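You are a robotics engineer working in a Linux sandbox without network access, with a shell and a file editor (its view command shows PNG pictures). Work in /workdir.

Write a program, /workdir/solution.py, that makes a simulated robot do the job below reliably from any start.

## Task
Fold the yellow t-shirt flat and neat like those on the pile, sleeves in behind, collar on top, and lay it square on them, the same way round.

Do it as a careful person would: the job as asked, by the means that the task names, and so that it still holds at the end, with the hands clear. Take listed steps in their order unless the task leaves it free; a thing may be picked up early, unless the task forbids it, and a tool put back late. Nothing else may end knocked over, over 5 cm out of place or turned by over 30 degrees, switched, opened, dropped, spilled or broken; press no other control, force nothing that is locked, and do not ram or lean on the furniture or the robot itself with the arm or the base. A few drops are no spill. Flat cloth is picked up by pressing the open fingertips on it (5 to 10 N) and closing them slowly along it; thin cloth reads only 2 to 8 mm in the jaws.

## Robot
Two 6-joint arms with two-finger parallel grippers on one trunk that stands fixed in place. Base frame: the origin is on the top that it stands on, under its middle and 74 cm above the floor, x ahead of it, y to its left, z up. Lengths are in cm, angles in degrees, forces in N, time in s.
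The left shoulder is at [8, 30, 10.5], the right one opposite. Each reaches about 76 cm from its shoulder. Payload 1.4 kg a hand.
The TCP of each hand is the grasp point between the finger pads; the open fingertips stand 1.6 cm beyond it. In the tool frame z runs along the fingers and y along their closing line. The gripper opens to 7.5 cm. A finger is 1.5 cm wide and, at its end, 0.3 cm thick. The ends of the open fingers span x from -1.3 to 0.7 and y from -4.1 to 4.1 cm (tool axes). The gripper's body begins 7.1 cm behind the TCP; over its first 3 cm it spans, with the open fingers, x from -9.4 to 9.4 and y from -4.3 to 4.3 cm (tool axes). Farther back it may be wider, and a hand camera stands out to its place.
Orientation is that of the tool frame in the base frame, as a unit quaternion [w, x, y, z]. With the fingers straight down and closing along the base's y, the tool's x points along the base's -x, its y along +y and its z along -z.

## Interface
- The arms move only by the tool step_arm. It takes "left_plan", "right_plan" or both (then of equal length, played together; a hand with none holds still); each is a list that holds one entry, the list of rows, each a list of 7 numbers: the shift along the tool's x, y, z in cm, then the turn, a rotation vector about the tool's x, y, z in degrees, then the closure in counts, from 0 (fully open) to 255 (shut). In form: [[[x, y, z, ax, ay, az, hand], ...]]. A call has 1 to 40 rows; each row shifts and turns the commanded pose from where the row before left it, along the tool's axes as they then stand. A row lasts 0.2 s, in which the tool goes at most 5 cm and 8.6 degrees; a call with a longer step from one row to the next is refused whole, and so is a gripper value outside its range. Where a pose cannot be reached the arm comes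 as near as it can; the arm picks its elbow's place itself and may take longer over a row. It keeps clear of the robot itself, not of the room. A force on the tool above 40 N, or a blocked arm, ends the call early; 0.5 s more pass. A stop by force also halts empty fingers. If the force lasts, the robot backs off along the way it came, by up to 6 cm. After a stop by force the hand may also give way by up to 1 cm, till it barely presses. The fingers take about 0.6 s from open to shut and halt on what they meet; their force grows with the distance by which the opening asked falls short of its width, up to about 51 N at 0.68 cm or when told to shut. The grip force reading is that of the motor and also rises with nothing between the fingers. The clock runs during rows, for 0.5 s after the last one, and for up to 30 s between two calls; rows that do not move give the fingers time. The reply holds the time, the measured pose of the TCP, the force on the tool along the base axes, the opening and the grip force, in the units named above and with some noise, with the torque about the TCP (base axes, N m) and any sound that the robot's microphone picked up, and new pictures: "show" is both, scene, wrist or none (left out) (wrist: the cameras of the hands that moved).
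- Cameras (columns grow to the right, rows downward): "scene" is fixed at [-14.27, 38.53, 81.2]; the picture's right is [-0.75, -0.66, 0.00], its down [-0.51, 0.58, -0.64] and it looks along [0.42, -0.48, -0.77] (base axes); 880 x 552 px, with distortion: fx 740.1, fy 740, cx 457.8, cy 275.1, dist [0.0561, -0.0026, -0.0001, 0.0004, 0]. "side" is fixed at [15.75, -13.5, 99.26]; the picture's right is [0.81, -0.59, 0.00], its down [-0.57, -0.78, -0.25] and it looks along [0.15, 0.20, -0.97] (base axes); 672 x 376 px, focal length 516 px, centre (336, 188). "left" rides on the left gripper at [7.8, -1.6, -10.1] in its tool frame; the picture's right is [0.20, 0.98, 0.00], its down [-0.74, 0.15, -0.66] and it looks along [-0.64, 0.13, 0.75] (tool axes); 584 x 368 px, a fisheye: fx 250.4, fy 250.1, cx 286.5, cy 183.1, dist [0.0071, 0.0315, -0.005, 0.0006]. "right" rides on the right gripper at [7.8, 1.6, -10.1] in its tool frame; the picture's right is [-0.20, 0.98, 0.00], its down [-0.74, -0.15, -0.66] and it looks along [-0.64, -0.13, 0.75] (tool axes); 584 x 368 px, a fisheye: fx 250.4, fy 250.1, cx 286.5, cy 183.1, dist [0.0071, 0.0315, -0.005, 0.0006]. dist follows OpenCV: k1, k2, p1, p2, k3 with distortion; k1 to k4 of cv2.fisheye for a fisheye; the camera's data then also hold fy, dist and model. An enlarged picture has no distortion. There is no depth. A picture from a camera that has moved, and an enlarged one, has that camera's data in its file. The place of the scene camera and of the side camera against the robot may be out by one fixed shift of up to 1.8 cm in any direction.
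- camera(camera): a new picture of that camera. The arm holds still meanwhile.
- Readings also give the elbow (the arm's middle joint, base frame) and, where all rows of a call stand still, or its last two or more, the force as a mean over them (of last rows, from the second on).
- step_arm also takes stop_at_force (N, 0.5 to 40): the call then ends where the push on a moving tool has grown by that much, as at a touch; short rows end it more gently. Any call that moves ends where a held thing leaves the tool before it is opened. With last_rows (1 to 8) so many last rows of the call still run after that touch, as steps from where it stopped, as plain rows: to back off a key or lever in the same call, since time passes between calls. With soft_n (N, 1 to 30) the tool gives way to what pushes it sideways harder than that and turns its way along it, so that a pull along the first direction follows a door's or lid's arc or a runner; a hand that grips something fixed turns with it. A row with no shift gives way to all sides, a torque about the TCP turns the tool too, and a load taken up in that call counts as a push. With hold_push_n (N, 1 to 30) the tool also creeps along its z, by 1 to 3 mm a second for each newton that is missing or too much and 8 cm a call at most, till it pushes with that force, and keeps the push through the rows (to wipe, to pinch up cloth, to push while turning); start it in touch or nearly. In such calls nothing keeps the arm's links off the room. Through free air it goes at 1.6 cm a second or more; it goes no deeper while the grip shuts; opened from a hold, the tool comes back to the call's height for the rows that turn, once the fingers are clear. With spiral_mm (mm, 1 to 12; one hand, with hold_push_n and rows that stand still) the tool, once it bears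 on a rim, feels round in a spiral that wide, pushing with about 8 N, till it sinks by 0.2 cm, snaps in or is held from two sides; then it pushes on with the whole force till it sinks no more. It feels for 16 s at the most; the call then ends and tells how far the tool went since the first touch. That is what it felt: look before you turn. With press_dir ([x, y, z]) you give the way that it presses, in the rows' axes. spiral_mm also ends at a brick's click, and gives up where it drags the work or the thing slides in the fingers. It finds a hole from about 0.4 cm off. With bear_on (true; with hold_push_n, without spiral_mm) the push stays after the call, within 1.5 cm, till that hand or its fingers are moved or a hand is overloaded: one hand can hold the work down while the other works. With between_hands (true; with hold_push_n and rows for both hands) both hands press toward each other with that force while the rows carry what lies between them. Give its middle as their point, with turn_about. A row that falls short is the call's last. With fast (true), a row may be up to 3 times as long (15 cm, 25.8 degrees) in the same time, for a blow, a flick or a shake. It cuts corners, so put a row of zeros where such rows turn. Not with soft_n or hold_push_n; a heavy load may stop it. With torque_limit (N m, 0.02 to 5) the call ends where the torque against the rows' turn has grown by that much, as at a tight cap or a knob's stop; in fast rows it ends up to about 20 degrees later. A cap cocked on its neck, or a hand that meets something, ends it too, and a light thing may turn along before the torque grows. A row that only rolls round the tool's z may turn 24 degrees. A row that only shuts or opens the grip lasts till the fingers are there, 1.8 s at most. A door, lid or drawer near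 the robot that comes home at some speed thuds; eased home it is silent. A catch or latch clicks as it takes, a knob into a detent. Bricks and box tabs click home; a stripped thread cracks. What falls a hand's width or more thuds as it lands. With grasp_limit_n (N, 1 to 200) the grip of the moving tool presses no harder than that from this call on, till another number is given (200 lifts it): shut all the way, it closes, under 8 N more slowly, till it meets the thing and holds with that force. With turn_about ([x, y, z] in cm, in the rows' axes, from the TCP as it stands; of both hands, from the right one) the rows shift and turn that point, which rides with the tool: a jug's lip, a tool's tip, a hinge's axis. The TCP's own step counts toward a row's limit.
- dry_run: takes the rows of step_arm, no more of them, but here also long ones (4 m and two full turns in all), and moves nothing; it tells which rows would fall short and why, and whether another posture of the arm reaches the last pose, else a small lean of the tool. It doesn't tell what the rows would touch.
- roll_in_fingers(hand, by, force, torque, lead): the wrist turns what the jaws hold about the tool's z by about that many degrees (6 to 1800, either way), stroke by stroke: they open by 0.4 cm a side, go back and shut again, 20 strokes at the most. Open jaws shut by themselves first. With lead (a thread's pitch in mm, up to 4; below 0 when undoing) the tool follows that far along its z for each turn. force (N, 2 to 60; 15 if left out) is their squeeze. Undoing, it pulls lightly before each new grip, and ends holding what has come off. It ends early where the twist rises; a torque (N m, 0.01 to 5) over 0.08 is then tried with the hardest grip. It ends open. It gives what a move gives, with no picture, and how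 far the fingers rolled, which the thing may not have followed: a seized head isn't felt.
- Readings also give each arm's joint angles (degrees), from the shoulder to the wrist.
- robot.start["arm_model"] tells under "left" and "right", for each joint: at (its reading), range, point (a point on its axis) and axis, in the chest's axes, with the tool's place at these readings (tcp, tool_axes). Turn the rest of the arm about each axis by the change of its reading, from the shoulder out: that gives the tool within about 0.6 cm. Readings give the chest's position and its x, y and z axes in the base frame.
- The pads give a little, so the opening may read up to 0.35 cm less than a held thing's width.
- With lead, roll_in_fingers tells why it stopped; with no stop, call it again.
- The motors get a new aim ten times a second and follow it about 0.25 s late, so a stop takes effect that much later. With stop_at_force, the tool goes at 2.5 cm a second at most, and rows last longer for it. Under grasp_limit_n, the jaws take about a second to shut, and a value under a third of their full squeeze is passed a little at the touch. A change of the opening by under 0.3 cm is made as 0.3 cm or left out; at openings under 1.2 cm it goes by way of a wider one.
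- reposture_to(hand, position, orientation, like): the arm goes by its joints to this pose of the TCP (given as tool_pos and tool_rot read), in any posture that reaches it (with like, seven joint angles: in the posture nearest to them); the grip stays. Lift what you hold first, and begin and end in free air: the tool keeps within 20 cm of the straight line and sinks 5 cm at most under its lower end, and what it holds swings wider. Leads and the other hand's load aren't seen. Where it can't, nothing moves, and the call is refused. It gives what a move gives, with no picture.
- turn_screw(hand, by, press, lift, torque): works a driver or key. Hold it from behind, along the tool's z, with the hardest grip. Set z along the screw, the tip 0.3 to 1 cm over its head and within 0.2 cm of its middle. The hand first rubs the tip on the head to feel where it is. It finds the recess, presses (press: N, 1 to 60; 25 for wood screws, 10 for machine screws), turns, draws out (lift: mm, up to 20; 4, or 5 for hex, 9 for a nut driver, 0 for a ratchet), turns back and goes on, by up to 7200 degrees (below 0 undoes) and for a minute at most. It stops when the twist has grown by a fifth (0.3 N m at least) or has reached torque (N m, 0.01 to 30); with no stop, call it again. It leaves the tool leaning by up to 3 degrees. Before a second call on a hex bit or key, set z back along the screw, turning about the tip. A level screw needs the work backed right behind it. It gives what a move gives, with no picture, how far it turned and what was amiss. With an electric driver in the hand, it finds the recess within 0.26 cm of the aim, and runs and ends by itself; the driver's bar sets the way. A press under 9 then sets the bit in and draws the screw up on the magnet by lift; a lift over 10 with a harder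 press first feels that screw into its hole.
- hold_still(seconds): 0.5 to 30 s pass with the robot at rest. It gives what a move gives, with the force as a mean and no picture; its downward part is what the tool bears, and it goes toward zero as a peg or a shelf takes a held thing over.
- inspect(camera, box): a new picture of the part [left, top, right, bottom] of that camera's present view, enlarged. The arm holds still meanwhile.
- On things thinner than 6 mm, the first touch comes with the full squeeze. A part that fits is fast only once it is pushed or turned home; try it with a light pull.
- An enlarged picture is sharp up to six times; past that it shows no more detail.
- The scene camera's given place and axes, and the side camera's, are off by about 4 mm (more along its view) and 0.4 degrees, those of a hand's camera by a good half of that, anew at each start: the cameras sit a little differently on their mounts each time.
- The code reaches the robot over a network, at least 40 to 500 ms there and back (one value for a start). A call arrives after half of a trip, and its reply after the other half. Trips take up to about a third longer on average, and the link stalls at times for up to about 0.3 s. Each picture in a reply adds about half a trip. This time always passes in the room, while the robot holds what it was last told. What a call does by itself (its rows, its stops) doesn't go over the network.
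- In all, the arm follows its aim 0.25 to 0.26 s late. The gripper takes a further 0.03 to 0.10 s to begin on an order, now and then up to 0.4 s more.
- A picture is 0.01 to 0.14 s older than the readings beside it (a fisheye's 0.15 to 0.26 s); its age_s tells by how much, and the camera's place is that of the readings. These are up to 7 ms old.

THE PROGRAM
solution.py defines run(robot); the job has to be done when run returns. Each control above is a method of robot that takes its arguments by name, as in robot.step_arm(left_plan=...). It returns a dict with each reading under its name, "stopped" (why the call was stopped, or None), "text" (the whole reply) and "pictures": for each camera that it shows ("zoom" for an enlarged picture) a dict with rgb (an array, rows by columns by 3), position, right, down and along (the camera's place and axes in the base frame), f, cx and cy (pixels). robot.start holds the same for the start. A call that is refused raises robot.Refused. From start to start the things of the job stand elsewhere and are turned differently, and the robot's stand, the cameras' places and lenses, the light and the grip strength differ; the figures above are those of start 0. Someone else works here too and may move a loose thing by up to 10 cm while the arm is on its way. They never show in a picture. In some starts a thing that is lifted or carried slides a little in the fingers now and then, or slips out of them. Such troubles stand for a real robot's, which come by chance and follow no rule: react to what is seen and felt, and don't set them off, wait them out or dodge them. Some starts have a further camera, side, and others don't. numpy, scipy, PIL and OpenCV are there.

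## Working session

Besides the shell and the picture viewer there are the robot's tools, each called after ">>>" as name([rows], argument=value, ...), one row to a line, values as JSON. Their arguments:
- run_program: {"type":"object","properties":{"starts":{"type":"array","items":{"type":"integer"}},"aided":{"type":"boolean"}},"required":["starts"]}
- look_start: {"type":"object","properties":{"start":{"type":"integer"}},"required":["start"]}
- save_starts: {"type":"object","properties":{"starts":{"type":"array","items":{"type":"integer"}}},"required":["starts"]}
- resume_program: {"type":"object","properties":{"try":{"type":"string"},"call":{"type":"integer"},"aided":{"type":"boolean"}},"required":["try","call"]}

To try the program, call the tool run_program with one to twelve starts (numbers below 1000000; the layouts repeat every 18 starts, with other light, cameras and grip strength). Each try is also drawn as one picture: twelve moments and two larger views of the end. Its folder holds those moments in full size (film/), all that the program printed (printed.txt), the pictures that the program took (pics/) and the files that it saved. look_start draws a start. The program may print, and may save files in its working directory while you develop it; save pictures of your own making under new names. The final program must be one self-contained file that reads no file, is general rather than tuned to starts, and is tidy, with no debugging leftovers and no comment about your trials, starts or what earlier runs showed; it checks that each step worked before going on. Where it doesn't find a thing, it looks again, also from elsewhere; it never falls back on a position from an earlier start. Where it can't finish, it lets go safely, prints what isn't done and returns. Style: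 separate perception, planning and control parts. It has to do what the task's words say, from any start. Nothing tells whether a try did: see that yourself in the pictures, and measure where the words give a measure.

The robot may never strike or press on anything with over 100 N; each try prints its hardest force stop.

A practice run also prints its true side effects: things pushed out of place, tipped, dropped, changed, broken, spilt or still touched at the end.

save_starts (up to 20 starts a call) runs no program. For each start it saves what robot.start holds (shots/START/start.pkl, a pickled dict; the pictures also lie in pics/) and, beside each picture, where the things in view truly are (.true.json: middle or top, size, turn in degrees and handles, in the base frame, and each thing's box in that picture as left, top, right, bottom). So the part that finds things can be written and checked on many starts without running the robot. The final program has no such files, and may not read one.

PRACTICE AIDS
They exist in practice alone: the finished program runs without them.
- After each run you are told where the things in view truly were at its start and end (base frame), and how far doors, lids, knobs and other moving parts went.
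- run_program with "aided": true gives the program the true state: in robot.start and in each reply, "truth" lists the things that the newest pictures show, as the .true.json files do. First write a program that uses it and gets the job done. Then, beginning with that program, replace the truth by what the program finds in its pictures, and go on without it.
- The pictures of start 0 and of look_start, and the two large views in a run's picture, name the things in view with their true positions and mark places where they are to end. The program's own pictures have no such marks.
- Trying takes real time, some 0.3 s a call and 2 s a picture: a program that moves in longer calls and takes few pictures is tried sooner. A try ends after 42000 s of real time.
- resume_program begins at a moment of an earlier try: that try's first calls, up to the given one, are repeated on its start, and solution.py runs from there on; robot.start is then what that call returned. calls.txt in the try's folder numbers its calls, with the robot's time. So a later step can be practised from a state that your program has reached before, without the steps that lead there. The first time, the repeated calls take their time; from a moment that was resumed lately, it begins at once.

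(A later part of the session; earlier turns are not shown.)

```bash
cd /workdir && ls runs | tail -14 && grep -E "ON PILE|NOTE stroke|NOTE edges|laid" runs/041_start*/log.txt | cut -c1-260
```

```text
040_start88
040_start99
041_start102
041_start103
041_start104
041_start106
041_start107
041_start115
041_start117
041_start92
041_start93
041_start94
041_start95
041_start97
runs/041_start102/log.txt:   ON PILE [[5.9, -24.4], [5.1, -33.6], [12.1, -23.3], [11.3, -32.7], [2.6, -30.9]] {'centre': [25.1, 29.1, 1.1], 'corners': [[12.7, 34.7, 0.5], [13.1, 20.1, 0.8], [36.2, 21.9, 1.1], [32.7, 40.2, 1.0]], 'top_z': 3.4, 'lies_open': 0.28
runs/041_start102/log.txt:   ON PILE [[6.4, -16.7], [5.8, -25.8], [12.7, -15.4], [12.0, -24.9], [3.2, -23.2]] {'centre': [24.4, 36.9, 1.1], 'corners': [[11.9, 42.4, 0.6], [12.5, 27.8, 0.8], [35.6, 29.8, 1.1], [31.9, 48.1, 1.0]], 'top_z': 3.3, 'lies_open': 0.28
runs/041_start102/log.txt:   slab [ 5.8 56.6] 12.4 laid [-0.   0.7] 1 P36 22.3x20.2 tp1.7 sk1.1 ov1.2 f0.91 c0.8
runs/041_start102/log.txt:== s20 laid [-0.   0.7] 1 P36 []
runs/041_start102/log.txt:   ON PILE [[4.5, -3.6], [3.6, 6.2], [10.8, -4.3], [9.7, 4.5], [1.5, 2.1]] {'centre': [18.9, 58.7, 5.4], 'corners': [[5.1, 62.4, 5.8], [9.5, 48.3, 5.4], [29.5, 50.7, 4.7], [27.0, 68.8, 7.1]], 'top_z': 9.0, 'lies_open': 0.29}
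runs/041_start102/log.txt:NOTE edges [-0.1 -0.1  0.7  2.3] pile [np.float64(5.635432438192781), np.float64(56.063921811494), np.float64(11.157637173352661)]
runs/041_start102/log.txt:NOTE stroke 7.0
runs/041_start102/log.txt:   slab [ 6. 57.] 11.5 laid [0.1 0.9] 0 P36 22.1x20.1 tp1.2 sk1.1 ov1.1 f0.91 c2.0
runs/041_start102/log.txt:== s21 laid [0.1 0.9] 0 P36 []
runs/041_start102/log.txt:   ON PILE [[4.5, -3.6], [3.6, 6.2], [10.8, -4.3], [9.7, 4.5], [1.5, 2.3]] {'centre': [18.9, 58.8, 5.3], 'corners': [[6.4, 64.6, 5.8], [10.2, 48.0, 5.3], [29.5, 50.7, 4.8], [27.1, 68.9, 6.8]], 'top_z': 8.7, 'lies_open': 0.29}
runs/041_start102/log.txt:NOTE edges [0.3 0.1 0.8 2.2] pile [np.float64(5.635432438192781), np.float64(56.063921811494), np.float64(11.157637173352661)]
runs/041_start102/log.txt:NOTE stroke 6.2
runs/041_start102/log.txt:   slab [ 5.9 58.5] 11.2 laid [0.3 2.4] 0 P34 22.1x19.5 tp-2.1 sk1.3 ov0.6 f0.92 c2.4
runs/041_start102/log.txt:== s22 laid [0.3 2.4] 0 P34 []
runs/041_start102/log.txt:   ON PILE [[4.2, -2.9], [3.7, 7.6], [10.6, -3.4], [9.7, 5.7], [1.5, 7.0]] {'centre': [18.5, 60.7, 5.3], 'corners': [[5.7, 67.3, 3.4], [12.1, 49.0, 5.0], [28.1, 53.6, 8.1], [26.7, 70.4, 4.6]], 'top_z': 9.3, 'lies_open': 0.27}
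runs/041_start102/log.txt:NOTE edges [0.5 1.7 0.5 3.1] pile [np.float64(5.635432438192781), np.float64(56.063921811494), np.float64(11.157637173352661)]
runs/041_start102/log.txt:   slab [10.1 61.9] 38.9 laid [2.9 9.5] 28 P0 20.1x14.4 tp-11.2 sk-5.7 ov1.7 f0.83 c2.0
runs/041_start102/log.txt:== s23 laid [2.9 9.5] 28 P0 []
runs/041_start102/log.txt:   ON PILE [[7.0, 2.5], [4.7, 14.6], [9.7, 7.9], [8.9, 15.1], [3.0, 16.2]] {'centre': [16.9, 70.2, 3.4], 'corners': [[4.6, 70.5, 1.6], [15.4, 55.4, 5.3], [27.2, 71.6, 1.5], [20.6, 77.6, 2.7]], 'top_z': 8.2, 'lies_open': 0.22}
runs/041_start102/log.txt:NOTE edges [2.7 7.6 1.2 7.4] flaw inf
runs/041_start102/log.txt:== h 5 laid tip [27.9 56.9 30.2] 0.0
runs/041_start103/log.txt:   ON PILE [[-3.2, -24.1], [-0.3, -29.0], [6.4, -22.2], [7.3, -32.1], [-1.5, -27.6]] {'centre': [37.3, 8.7, 1.2], 'corners': [[23.7, 12.8, 1.7], [30.2, -3.1, 0.5], [48.6, 2.8, 2.6], [42.7, 20.2, 1.1]], 'top_z': 4.5, 'lies_open': 0.27}
runs/041_start103/log.txt:   ON PILE [[-0.8, -17.3], [2.0, -22.3], [8.8, -15.7], [9.4, -25.6], [0.8, -20.9]] {'centre': [37.2, 15.6, 1.2], 'corners': [[23.7, 20.0, 1.8], [29.8, 4.0, 0.4], [48.3, 9.3, 2.7], [42.9, 26.9, 1.1]], 'top_z': 4.5, 'lies_open': 0.27}
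runs/041_start103/log.txt:   slab [16.4 35.6] 26.6 laid [-2.8  5.3] 6 P13 17.9x17.3 tp1.0 sk-1.8 ov4.7 f0.92 c-0.2
runs/041_start103/log.txt:== s20 laid [-2.8  5.3] 6 P13 []
runs/041_start103/log.txt:   ON PILE [[0.4, 1.3], [3.3, 7.8], [10.3, 1.2], [10.6, 10.5], [2.4, 5.2]] {'centre': [29.0, 42.0, 4.4], 'corners': [[16.4, 45.1, 4.5], [22.1, 29.5, 4.8], [41.2, 37.6, 5.4], [33.4, 53.2, 1.0]], 'top_z': 6.9, 'lies_open': 0.26}
runs/041_start103/log.txt:NOTE edges [-0.1  5.9  0.1  5.9] pile [np.float64(18.182520246276102), np.float64(31.648138583177314), np.float64(20.35614869519235)]
runs/041_start103/log.txt:NOTE stroke 7.0
runs/041_start103/log.txt:   slab [16.4 35.6] 26.9 laid [-0.9  5.5] 7 P13 21.8x17.2 tp1.5 sk-1.6 ov1.0 f0.84 c0.0
runs/041_start103/log.txt:== s21 laid [-0.9  5.5] 7 P13 []
runs/041_start103/log.txt:   ON PILE [[0.4, 1.3], [3.3, 7.8], [10.3, 1.2], [10.6, 10.5], [2.4, 5.2]] {'centre': [29.0, 42.0, 4.4], 'corners': [[16.4, 45.1, 4.5], [22.1, 29.5, 4.8], [41.2, 37.6, 5.4], [33.4, 53.2, 1.0]], 'top_z': 6.9, 'lies_open': 0.26}
runs/041_start103/log.txt:NOTE edges [-0.1  5.9  0.1  5.9] pile [np.float64(18.182520246276102), np.float64(31.648138583177314), np.float64(20.35614869519235)]
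runs/041_start103/log.txt:NOTE stroke 6.2
runs/041_start103/log.txt:   slab [16.5 35.6] 27.1 laid [-0.8  5.6] 7 P13 21.8x17.3 tp1.6 sk-1.6 ov1.0 f0.84 c0.4
runs/041_start103/log.txt:== s22 laid [-0.8  5.6] 7 P13 []
runs/041_start103/log.txt:   ON PILE [[0.4, 1.3], [3.3, 7.8], [10.3, 1.2], [10.6, 10.5], [2.4, 5.2]] {'centre': [29.0, 42.0, 4.4], 'corners': [[16.4, 45.1, 4.5], [22.1, 29.5, 4.8], [41.2, 37.6, 5.4], [33.4, 53.2, 1.0]], 'top_z': 6.9, 'lies_open': 0.26}
runs/041_start103/log.txt:NOTE edges [0.  6.  0.3 6.1] pile [np.float64(18.182520246276102), np.float64(31.648138583177314), np.float64(20.35614869519235)]
runs/041_start103/log.txt:   slab [16.3 35.8] 26.3 laid [-1.8  5.6] 6 P12 20.1x16.6 tp1.8 sk-1.9 ov2.7 f0.88 c-0.2
runs/041_start103/log.txt:== s23 laid [-1.8  5.6] 6 P12 []
runs/041_start103/log.txt:   ON PILE [[0.4, 1.6], [3.3, 8.2], [10.2, 1.4], [10.5, 10.9], [2.1, 6.5]] {'centre': [28.8, 42.3, 4.3], 'corners': [[16.1, 45.9, 2.3], [22.0, 29.6, 4.8], [40.6, 37.7, 6.4], [34.2, 53.0, 1.7]], 'top_z': 7.3, 'lies_open': 0.25}
runs/041_start103/log.txt:NOTE edges [-0.1  6.4  0.1  5.9] flaw 2.54
runs/041_start103/log.txt:== h 5 laid tip [27.7 43.8 30.8] 0.0
runs/041_start104/log.txt:   ON PILE [[2.4, -28.1], [2.6, -36.2], [9.4, -28.7], [9.8, -36.8], [1.5, -33.0]] {'centre': [29.6, 18.6, 1.2], 'corners': [[17.8, 25.2, 1.3], [22.7, 6.9, 0.9], [40.7, 12.2, 0.9], [36.4, 29.3, 1.9]], 'top_z': 4.4, 'lies_open': 0.28}
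runs/041_start104/log.txt:   ON PILE [[4.8, -16.8], [4.6, -25.0], [11.7, -17.8], [11.6, -25.9], [3.5, -21.8]] {'centre': [29.2, 29.5, 1.2], 'corners': [[17.8, 36.7, 1.3], [21.8, 18.2, 0.9], [39.9, 22.5, 0.9], [36.6, 39.8, 1.9]], 'top_z': 4.4, 'lies_open': 0.28
runs/041_start104/log.txt:   slab [10.8 44.8] 17.6 laid [-1.9 -1.1] 1 P16 19.4x20.2 tp0.1 sk10.2 ov4.2 f0.92 c-1.2
runs/041_start104/log.txt:== s21 laid [-1.9 -1.1] 1 P16 []
runs/041_start104/log.txt:   ON PILE [[3.8, -10.2], [2.8, 0.8], [10.1, -7.0], [9.8, 0.1], [2.1, -4.5]] {'centre': [22.6, 49.3, 5.1], 'corners': [[10.4, 56.0, 4.3], [14.6, 38.7, 3.3], [33.6, 43.3, 4.0], [28.3, 60.1, 6.8]], 'top_z': 9.9, 'lies_open': 0.27}
runs/041_start104/log.txt:NOTE edges [-0.2 -1.9  0.4  0. ] pile [np.float64(10.53662425616598), np.float64(46.04318153190738), np.float64(16.620648656633882)]
runs/041_start104/log.txt:NOTE stroke 7.0
runs/041_start104/log.txt:   slab [10.7 44.9] 17.2 laid [-1.9 -1. ] 1 P16 19.4x20.2 tp-0.3 sk10.0 ov4.2 f0.92 c-1.2
runs/041_start104/log.txt:== s22 laid [-1.9 -1. ] 1 P16 []
runs/041_start104/log.txt:   ON PILE [[3.8, -10.2], [2.9, 0.9], [10.1, -7.0], [9.8, 0.1], [2.1, -4.5]] {'centre': [22.6, 49.4, 5.0], 'corners': [[10.4, 56.0, 4.3], [14.6, 38.6, 3.5], [33.6, 43.3, 4.1], [28.6, 60.4, 5.8]], 'top_z': 8.9, 'lies_open': 0.28}
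runs/041_start104/log.txt:NOTE edges [-0.2 -1.8  0.4  0.1] pile [np.float64(10.53662425616598), np.float64(46.04318153190738), np.float64(16.620648656633882)]
runs/041_start104/log.txt:NOTE stroke 6.2
runs/041_start104/log.txt:   slab [10.8 45. ] 17.2 laid [-0.3 -0.9] 1 P17 22.5x20.2 tp-0.6 sk2.2 ov1.0 f0.86 c-1.4
runs/041_start104/log.txt:== s23 laid [-0.3 -0.9] 1 P17 []
runs/041_start104/log.txt:   ON PILE [[3.8, -10.2], [2.9, 0.9], [10.1, -7.0], [9.8, 0.1], [2.1, -4.2]] {'centre': [22.6, 49.5, 5.0], 'corners': [[10.3, 56.0, 4.3], [14.6, 38.8, 3.9], [33.5, 43.1, 2.8], [28.8, 60.5, 5.3]], 'top_z': 8.4, 'lies_open': 0.28}
runs/041_start104/log.txt:NOTE edges [-0.2 -1.8  0.4  0.2] pile [np.float64(10.53662425616598), np.float64(46.04318153190738), np.float64(16.620648656633882)]
runs/041_start104/log.txt:   slab [ 9.3 47.8] 20.0 laid [-1.5  2.6] 3 P23 21.3x22.6 tp-3.0 sk4.2 ov2.5 f0.89 c-0.8
runs/041_start104/log.txt:== s24 laid [-1.5  2.6] 3 P23 []
runs/041_start104/log.txt:   ON PILE [[4.3, -10.5], [2.7, 6.0], [7.9, -1.2], [9.1, 5.8], [1.0, 7.0]] {'centre': [20.6, 54.2, 5.2], 'corners': [[7.8, 62.2, 2.4], [15.2, 39.3, 3.2], [29.4, 45.5, 6.4], [28.7, 63.5, 6.2]], 'top_z': 9.6, 'lies_open': 0.3}
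runs/041_start104/log.txt:NOTE edges [-1.1 -0.2 -0.2  4.8] flaw 1.93
runs/041_start104/log.txt:== h 5 laid tip [21.6 47.2 29.6] 0.0
runs/041_start106/log.txt:   ON PILE [[3.3, -26.8], [5.5, -36.9], [10.7, -25.1], [11.8, -33.7], [2.4, -33.3]] {'centre': [27.9, 7.2, 1.2], 'corners': [[17.3, 15.4, 1.0], [15.3, 0.0, 0.2], [37.9, -1.6, 1.4], [36.6, 17.5, 1.4]], 'top_z': 3.8, 'lies_open': 0.29}
runs/041_start106/log.txt:   ON PILE [[2.3, -15.3], [2.8, -25.4], [10.0, -14.8], [9.6, -23.5], [0.5, -21.4]] {'centre': [27.2, 17.1, 1.1], 'corners': [[13.5, 12.3, 0.2], [35.5, 6.7, 1.4], [37.6, 25.7, 1.4], [18.1, 27.0, 1.0]], 'top_z': 3.8, 'lies_open': 0.29}
runs/041_start106/log.txt:   slab [17.  40.4] 346.9 laid [-0.5 -0.1] -5 P35 24.0x21.5 tp-0.2 sk-0.6 ov0.6 f0.84 c-0.4
runs/041_start106/log.txt:== s24 laid [-0.5 -0.1] -5 P35 []
runs/041_start106/log.txt:   ON PILE [[2.7, -4.3], [4.2, 6.9], [10.4, -4.9], [10.6, 3.2], [1.6, 1.5]] {'centre': [29.6, 37.1, 5.3], 'corners': [[18.4, 29.4, 5.1], [37.3, 26.2, 4.0], [40.4, 44.9, 6.8], [23.6, 48.8, 4.6]], 'top_z': 8.8, 'lies_open': 0.3}
runs/041_start106/log.txt:NOTE edges [-0.7 -2.1  0.9  1.8] pile [np.float64(17.874259187331845), np.float64(39.29911878622568), np.float64(352.2398543169341)]
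runs/041_start106/log.txt:NOTE stroke 7.0
runs/041_start106/log.txt:   slab [17.7 40.3] 346.6 laid [-0.1 -0.2] -6 P36 23.4x21.3 tp-0.1 sk-0.4 ov0.5 f0.87 c-0.8
runs/041_start106/log.txt:== s25 laid [-0.1 -0.2] -6 P36 []
runs/041_start106/log.txt:   ON PILE [[2.7, -4.3], [4.2, 6.9], [10.4, -4.9], [10.6, 3.2], [1.6, 1.6]] {'centre': [29.7, 37.2, 5.3], 'corners': [[18.4, 29.4, 5.1], [37.2, 26.2, 4.1], [40.7, 45.1, 6.2], [17.5, 44.6, 5.5]], 'top_z': 7.8, 'lies_open': 0.3}
runs/041_start106/log.txt:NOTE edges [ 0.2 -2.2  1.2  1.8] pile [np.float64(17.874259187331845), np.float64(39.29911878622568), np.float64(352.2398543169341)]
runs/041_start106/log.txt:NOTE stroke 6.2
runs/041_start106/log.txt:   slab [18.5 40.3] 346.4 laid [ 0.2 -0. ] -6 P34 22.5x21.0 tp-0.4 sk-0.3 ov0.6 f0.89 c0.2
runs/041_start106/log.txt:== s26 laid [ 0.2 -0. ] -6 P34 []
runs/041_start106/log.txt:   ON PILE [[2.7, -4.1], [4.3, 7.0], [10.3, -4.8], [10.6, 3.3], [1.7, 2.6]] {'centre': [29.7, 37.5, 5.2], 'corners': [[18.7, 29.4, 5.2], [37.2, 26.2, 4.8], [40.7, 45.1, 6.0], [18.0, 46.0, 4.8]], 'top_z': 7.7, 'lies_open': 0.3}
runs/041_start106/log.txt:NOTE edges [ 0.7 -1.9  1.4  1.9] pile [np.float64(17.874259187331845), np.float64(39.29911878622568), np.float64(352.2398543169341)]
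runs/041_start106/log.txt:   slab [19.5 40.7] 357.9 laid [0.7 2.7] 6 P29 21.5x20.0 tp-4.7 sk-1.6 ov1.7 f0.89 c4.2
runs/041_start106/log.txt:== s27 laid [0.7 2.7] 6 P29 []
runs/041_start106/log.txt:   ON PILE [[4.1, -3.9], [4.4, 8.7], [11.2, -2.4], [10.9, 5.9], [2.2, 6.2]] {'centre': [30.7, 40.7, 5.1], 'corners': [[20.7, 30.0, 4.3], [39.7, 32.5, 5.3], [40.4, 47.5, 3.6], [18.5, 49.3, 4.0]], 'top_z': 7.7, 'lies_open': 0.28}
runs/041_start106/log.txt:NOTE edges [1.3 1.  1.4 3.8] flaw 1.53
runs/041_start106/log.txt:== h 5 laid tip [42.8 35.4 28. ] 0.0
runs/041_start115/log.txt:   ON PILE [[23.7, -33.0], [33.3, -36.9], [30.3, -27.3], [36.8, -31.4], [29.1, -36.6]] {'centre': [24.4, 15.0, 1.2], 'corners': [[10.5, 17.1, 2.1], [18.3, 1.6, 0.3], [35.5, 9.3, 2.0], [28.5, 26.8, 1.9]], 'top_z': 4.9, 'lies_open': 0.2
runs/041_start115/log.txt:   ON PILE [[23.7, -33.0], [33.3, -36.9], [30.3, -27.3], [36.8, -31.4], [29.1, -36.6]] {'centre': [24.4, 15.0, 1.2], 'corners': [[10.5, 17.1, 2.1], [18.3, 1.6, 0.3], [35.5, 9.3, 2.0], [28.5, 26.8, 1.9]], 'top_z': 4.9, 'lies_open': 0.2
runs/041_start115/log.txt:   ON PILE [[20.8, -15.6], [23.3, -25.8], [29.3, -17.8], [29.7, -25.6], [21.0, -22.4]] {'centre': [23.2, 21.4, 1.2], 'corners': [[8.9, 18.4, 0.3], [25.3, 9.1, 2.1], [35.1, 25.0, 1.9], [16.9, 34.2, 1.6]], 'top_z': 5.0, 'lies_open': 0.2
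runs/041_start115/log.txt:   ON PILE [[18.6, -13.6], [21.7, -23.7], [27.2, -15.3], [28.0, -23.0], [19.4, -20.4]] {'centre': [22.7, 24.6, 1.1], 'corners': [[9.3, 19.7, 0.9], [25.3, 12.5, 2.2], [34.4, 28.8, 1.9], [15.6, 37.1, 1.6]], 'top_z': 5.0, 'lies_open': 0.
runs/041_start115/log.txt:   slab [ 3.9 53.2] 349.2 laid [ 1.  -0.5] 11 P40 22.8x21.8 tp-2.5 sk-0.4 ov0.8 f0.90 c-1.2
runs/041_start115/log.txt:== s25 laid [ 1.  -0.5] 11 P40 []
runs/041_start115/log.txt:   ON PILE [[5.0, -9.7], [3.7, 3.6], [10.4, -3.7], [10.5, 1.3], [3.0, -2.3]] {'centre': [16.0, 49.7, 5.4], 'corners': [[4.3, 43.3, 3.3], [22.5, 37.9, 6.4], [27.3, 55.2, 5.2], [7.4, 61.1, 6.1]], 'top_z': 9.1, 'lies_open': 0.3}
runs/041_start115/log.txt:NOTE edges [-0.4 -2.8  2.6  2.3] pile [np.float64(3.7812426532907466), np.float64(56.22051035063289), np.float64(337.8965113178926)]
runs/041_start115/log.txt:NOTE stroke 7.0
runs/041_start115/log.txt:   slab [ 4.9 53.1] 350.1 laid [ 1.4 -0.2] 12 P31 21.8x22.0 tp-2.7 sk-0.8 ov1.2 f0.90 c-1.0
runs/041_start115/log.txt:== s26 laid [ 1.4 -0.2] 12 P31 []
runs/041_start115/log.txt:   ON PILE [[5.0, -9.7], [3.7, 3.6], [10.4, -3.7], [10.5, 1.3], [3.1, -2.3]] {'centre': [16.1, 49.9, 5.3], 'corners': [[3.9, 43.9, 4.2], [22.9, 38.3, 6.4], [27.5, 55.3, 5.1], [7.7, 61.7, 5.8]], 'top_z': 7.8, 'lies_open': 0.3}
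runs/041_start115/log.txt:NOTE edges [ 0.6 -2.7  2.9  2.6] pile [np.float64(3.7812426532907466), np.float64(56.22051035063289), np.float64(337.8965113178926)]
runs/041_start115/log.txt:NOTE stroke 6.2
runs/041_start115/log.txt:   slab [ 6.  54.6] 350.3 laid [1.3 1.6] 12 P10 20.6x21.8 tp-10.2 sk-14.0 ov2.8 f0.82 c0.0
runs/041_start115/log.txt:== s27 laid [1.3 1.6] 12 P10 []
runs/041_start115/log.txt:   ON PILE [[6.8, -9.0], [3.9, 4.7], [11.5, -1.3], [11.1, 4.1], [3.6, 0.7]] {'centre': [17.8, 52.6, 5.0], 'corners': [[6.1, 42.6, 4.2], [26.1, 43.2, 7.4], [26.5, 59.7, 2.2], [8.6, 64.4, 4.9]], 'top_z': 8.3, 'lies_open': 0.29}
runs/041_start115/log.txt:NOTE edges [ 1.1 -1.5  3.8  3.2] pile [np.float64(3.7812426532907466), np.float64(56.22051035063289), np.float64(337.8965113178926)]
runs/041_start115/log.txt:   slab [ 9.3 56.8] 366.0 laid [2.5 7.4] 28 P0 20.5x18.3 tp-6.1 sk3.7 ov1.5 f0.85 c2.2
runs/041_start115/log.txt:== s28 laid [2.5 7.4] 28 P0 []
runs/041_start115/log.txt:   ON PILE [[7.6, -3.5], [3.5, 12.6], [10.0, 7.0], [9.9, 12.5], [1.8, 12.8]] {'centre': [20.5, 59.5, 3.9], 'corners': [[9.3, 47.0, 5.3], [26.1, 51.7, 5.9], [29.0, 62.9, 2.2], [9.7, 68.2, 1.6]], 'top_z': 9.6, 'lies_open': 0.25}
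runs/041_start115/log.txt:NOTE edges [3.1 3.8 1.  8. ] flaw inf
runs/041_start115/log.txt:== h 5 laid tip [26.9 49.5 29.1] 0.0
runs/041_start92/log.txt:   ON PILE [[15.1, -23.7], [14.0, -30.3], [23.2, -25.0], [20.8, -33.4], [13.4, -26.6]] {'centre': [29.7, 24.8, 1.2], 'corners': [[17.2, 19.3, 1.0], [34.8, 12.6, 0.5], [41.5, 29.9, 1.9], [22.3, 36.5, 0.5]], 'top_z': 3.9, 'lies_open': 0.
runs/041_start92/log.txt:   ON PILE [[11.7, -16.8], [11.3, -23.2], [19.9, -16.7], [18.5, -25.3], [10.2, -19.6]] {'centre': [28.5, 33.8, 1.1], 'corners': [[16.9, 26.6, 1.0], [35.3, 22.5, 0.5], [39.4, 40.5, 1.8], [19.4, 44.3, 0.5]], 'top_z': 3.9, 'lies_open': 0.
runs/041_start92/log.txt:   slab [ 9.2 58.1] -6.9 laid [-2.  -0.1] 3 P36 22.8x18.3 tp5.7 sk2.9 ov1.8 f0.84 c2.0
runs/041_start92/log.txt:== s22 laid [-2.  -0.1] 3 P36 []
runs/041_start92/log.txt:   ON PILE [[1.7, -3.6], [1.9, 4.1], [9.9, -4.1], [9.3, 5.1], [0.8, -1.7]] {'centre': [23.0, 56.3, 5.5], 'corners': [[10.2, 50.1, 6.6], [29.3, 45.4, 5.5], [33.9, 62.9, 6.7], [16.7, 68.9, 4.6]], 'top_z': 8.8, 'lies_open': 0.27}
runs/041_start92/log.txt:NOTE edges [-1.7 -0.3 -1.1  1.4] pile [np.float64(11.23533510235389), np.float64(58.462845005164006), np.float64(-10.23991146350934)]
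runs/041_start92/log.txt:NOTE stroke 7.0
runs/041_start92/log.txt:   slab [ 9.4 58.2] -7.6 laid [-1.8 -0.1] 3 P11 22.9x18.1 tp5.4 sk2.8 ov1.8 f0.77 c1.6
runs/041_start92/log.txt:== s23 laid [-1.8 -0.1] 3 P11 []
runs/041_start92/log.txt:   ON PILE [[1.7, -3.6], [1.9, 4.2], [9.9, -4.1], [9.3, 5.1], [0.8, -1.7]] {'centre': [23.0, 56.4, 5.4], 'corners': [[10.2, 50.3, 6.6], [29.3, 45.4, 5.5], [34.1, 63.0, 6.1], [16.8, 68.9, 4.6]], 'top_z': 8.4, 'lies_open': 0.27}
runs/041_start92/log.txt:NOTE edges [-1.7 -0.3 -0.9  1.4] pile [np.float64(11.23533510235389), np.float64(58.462845005164006), np.float64(-10.23991146350934)]
runs/041_start92/log.txt:NOTE stroke 6.2
runs/041_start92/log.txt:   slab [ 9.5 58.4] -7.9 laid [-1.7  0.1] 2 P10 22.9x18.1 tp6.0 sk2.8 ov1.6 f0.76 c1.6
runs/041_start92/log.txt:== s24 laid [-1.7  0.1] 2 P10 []
runs/041_start92/log.txt:   ON PILE [[1.7, -3.6], [1.9, 4.5], [9.9, -4.1], [9.3, 5.1], [0.8, -1.1]] {'centre': [23.1, 56.5, 5.4], 'corners': [[10.2, 50.8, 6.9], [29.5, 45.6, 4.7], [34.3, 63.0, 5.7], [16.8, 68.9, 4.4]], 'top_z': 8.3, 'lies_open': 0.27}
runs/041_start92/log.txt:NOTE edges [-1.6 -0.2 -0.7  1.3] pile [np.float64(11.23533510235389), np.float64(58.462845005164006), np.float64(-10.23991146350934)]
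runs/041_start92/log.txt:   slab [12.7 56.4] 21.7 laid [-1.1  3.5] 32 P0 20.2x14.5 tp3.5 sk-4.9 ov1.9 f0.87 c1.0
runs/041_start92/log.txt:== s25 laid [-1.1  3.5] 32 P0 []
runs/041_start92/log.txt:   ON PILE [[3.8, -2.1], [3.2, 10.5], [9.9, 2.4], [9.1, 8.7], [1.1, 8.5]] {'centre': [24.8, 62.5, 4.8], 'corners': [[15.5, 51.1, 5.3], [29.1, 54.0, 8.0], [34.5, 67.3, 1.0], [14.7, 72.6, 2.6]], 'top_z': 11.2, 'lies_open': 0.24}
runs/041_start92/log.txt:NOTE edges [ 1.   3.5 -1.7  4.2] flaw inf
runs/041_start92/log.txt:== h 5 laid tip [25.6 61.1 27.6] 0.0
runs/041_start93/log.txt:   ON PILE [[-0.2, -23.0], [0.0, -31.4], [5.4, -22.1], [6.0, -31.2], [-2.3, -28.3]] {'centre': [35.0, 27.5, 1.2], 'corners': [[22.6, 30.7, 1.2], [25.5, 16.7, 0.7], [47.4, 23.4, 1.7], [39.4, 40.2, 1.7]], 'top_z': 3.6, 'lies_open': 0.28}
runs/041_start93/log.txt:   ON PILE [[1.7, -16.9], [1.9, -25.4], [7.3, -16.0], [8.0, -25.2], [-0.5, -22.2]] {'centre': [34.1, 33.8, 1.2], 'corners': [[21.6, 37.0, 1.2], [24.7, 22.9, 0.7], [46.6, 29.8, 1.6], [38.5, 46.6, 1.6]], 'top_z': 3.5, 'lies_open': 0.28}
runs/041_start93/log.txt:   slab [14.7 47.1] 33.3 laid [-1.4  0.2] 3 P15 22.3x21.3 tp-0.3 sk0.4 ov0.7 f0.83 c-0.4
runs/041_start93/log.txt:== s26 laid [-1.4  0.2] 3 P15 []
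runs/041_start93/log.txt:   ON PILE [[3.0, -7.1], [2.5, 3.2], [9.1, -5.7], [8.6, 2.7], [0.9, -1.3]] {'centre': [26.1, 53.3, 5.5], 'corners': [[13.5, 57.5, 4.3], [22.3, 40.4, 5.8], [38.9, 49.7, 5.0], [29.6, 65.9, 6.7]], 'top_z': 8.7, 'lies_open': 0.29}
runs/041_start93/log.txt:NOTE edges [-1.6 -1.2 -0.7  1.8] pile [np.float64(15.501637711313105), np.float64(47.98625541149166), np.float64(30.444264327595118)]
runs/041_start93/log.txt:NOTE stroke 7.0
runs/041_start93/log.txt:   slab [14.8 47.3] 33.0 laid [-1.1  0.2] 3 P14 22.5x21.3 tp-0.3 sk-0.1 ov0.4 f0.83 c0.2
runs/041_start93/log.txt:== s27 laid [-1.1  0.2] 3 P14 []
runs/041_start93/log.txt:   ON PILE [[3.0, -7.1], [2.5, 3.2], [9.1, -5.7], [8.6, 2.6], [0.9, -1.3]] {'centre': [26.1, 53.4, 5.5], 'corners': [[13.5, 57.5, 4.3], [22.3, 40.4, 5.9], [39.0, 49.8, 5.0], [29.7, 66.1, 6.1]], 'top_z': 8.0, 'lies_open': 0.29}
runs/041_start93/log.txt:NOTE edges [-1.4 -1.2 -0.5  1.7] pile [np.float64(15.501637711313105), np.float64(47.98625541149166), np.float64(30.444264327595118)]
runs/041_start93/log.txt:NOTE stroke 6.2
runs/041_start93/log.txt:   slab [14.7 47.7] 32.9 laid [-1.1  0.6] 2 P38 22.5x20.6 tp0.1 sk-1.1 ov0.6 f0.90 c1.2
runs/041_start93/log.txt:== s28 laid [-1.1  0.6] 2 P38 []
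runs/041_start93/log.txt:   ON PILE [[2.8, -6.8], [2.4, 3.6], [8.9, -5.4], [8.5, 3.0], [0.8, 0.2]] {'centre': [25.8, 53.9, 5.4], 'corners': [[12.3, 55.0, 5.1], [22.8, 41.0, 4.7], [38.5, 50.1, 6.5], [29.9, 66.5, 4.9]], 'top_z': 7.4, 'lies_open': 0.28}
runs/041_start93/log.txt:NOTE edges [-1.3 -0.6 -0.3  1.8] pile [np.float64(15.501637711313105), np.float64(47.98625541149166), np.float64(30.444264327595118)]
runs/041_start93/log.txt:   slab [13.5 50.8] 39.6 laid [-1.6  5. ] 9 P6 20.6x20.1 tp-8.4 sk-0.3 ov1.4 f0.84 c3.8
runs/041_start93/log.txt:== s29 laid [-1.6  5. ] 9 P6 []
runs/041_start93/log.txt:   ON PILE [[4.7, -5.2], [2.3, 8.0], [8.9, -0.0], [8.1, 9.1], [0.8, 7.4]] {'centre': [23.0, 59.2, 4.7], 'corners': [[8.7, 58.0, 1.0], [24.4, 43.8, 5.3], [32.4, 59.7, 5.2], [27.0, 69.1, 1.2]], 'top_z': 10.7, 'lies_open': 0.25}
runs/041_start93/log.txt:NOTE edges [-1.4  2.3 -2.2  6.2] flaw inf
runs/041_start93/log.txt:== h 5 laid tip [19.6 67.  25.3] 0.0
```

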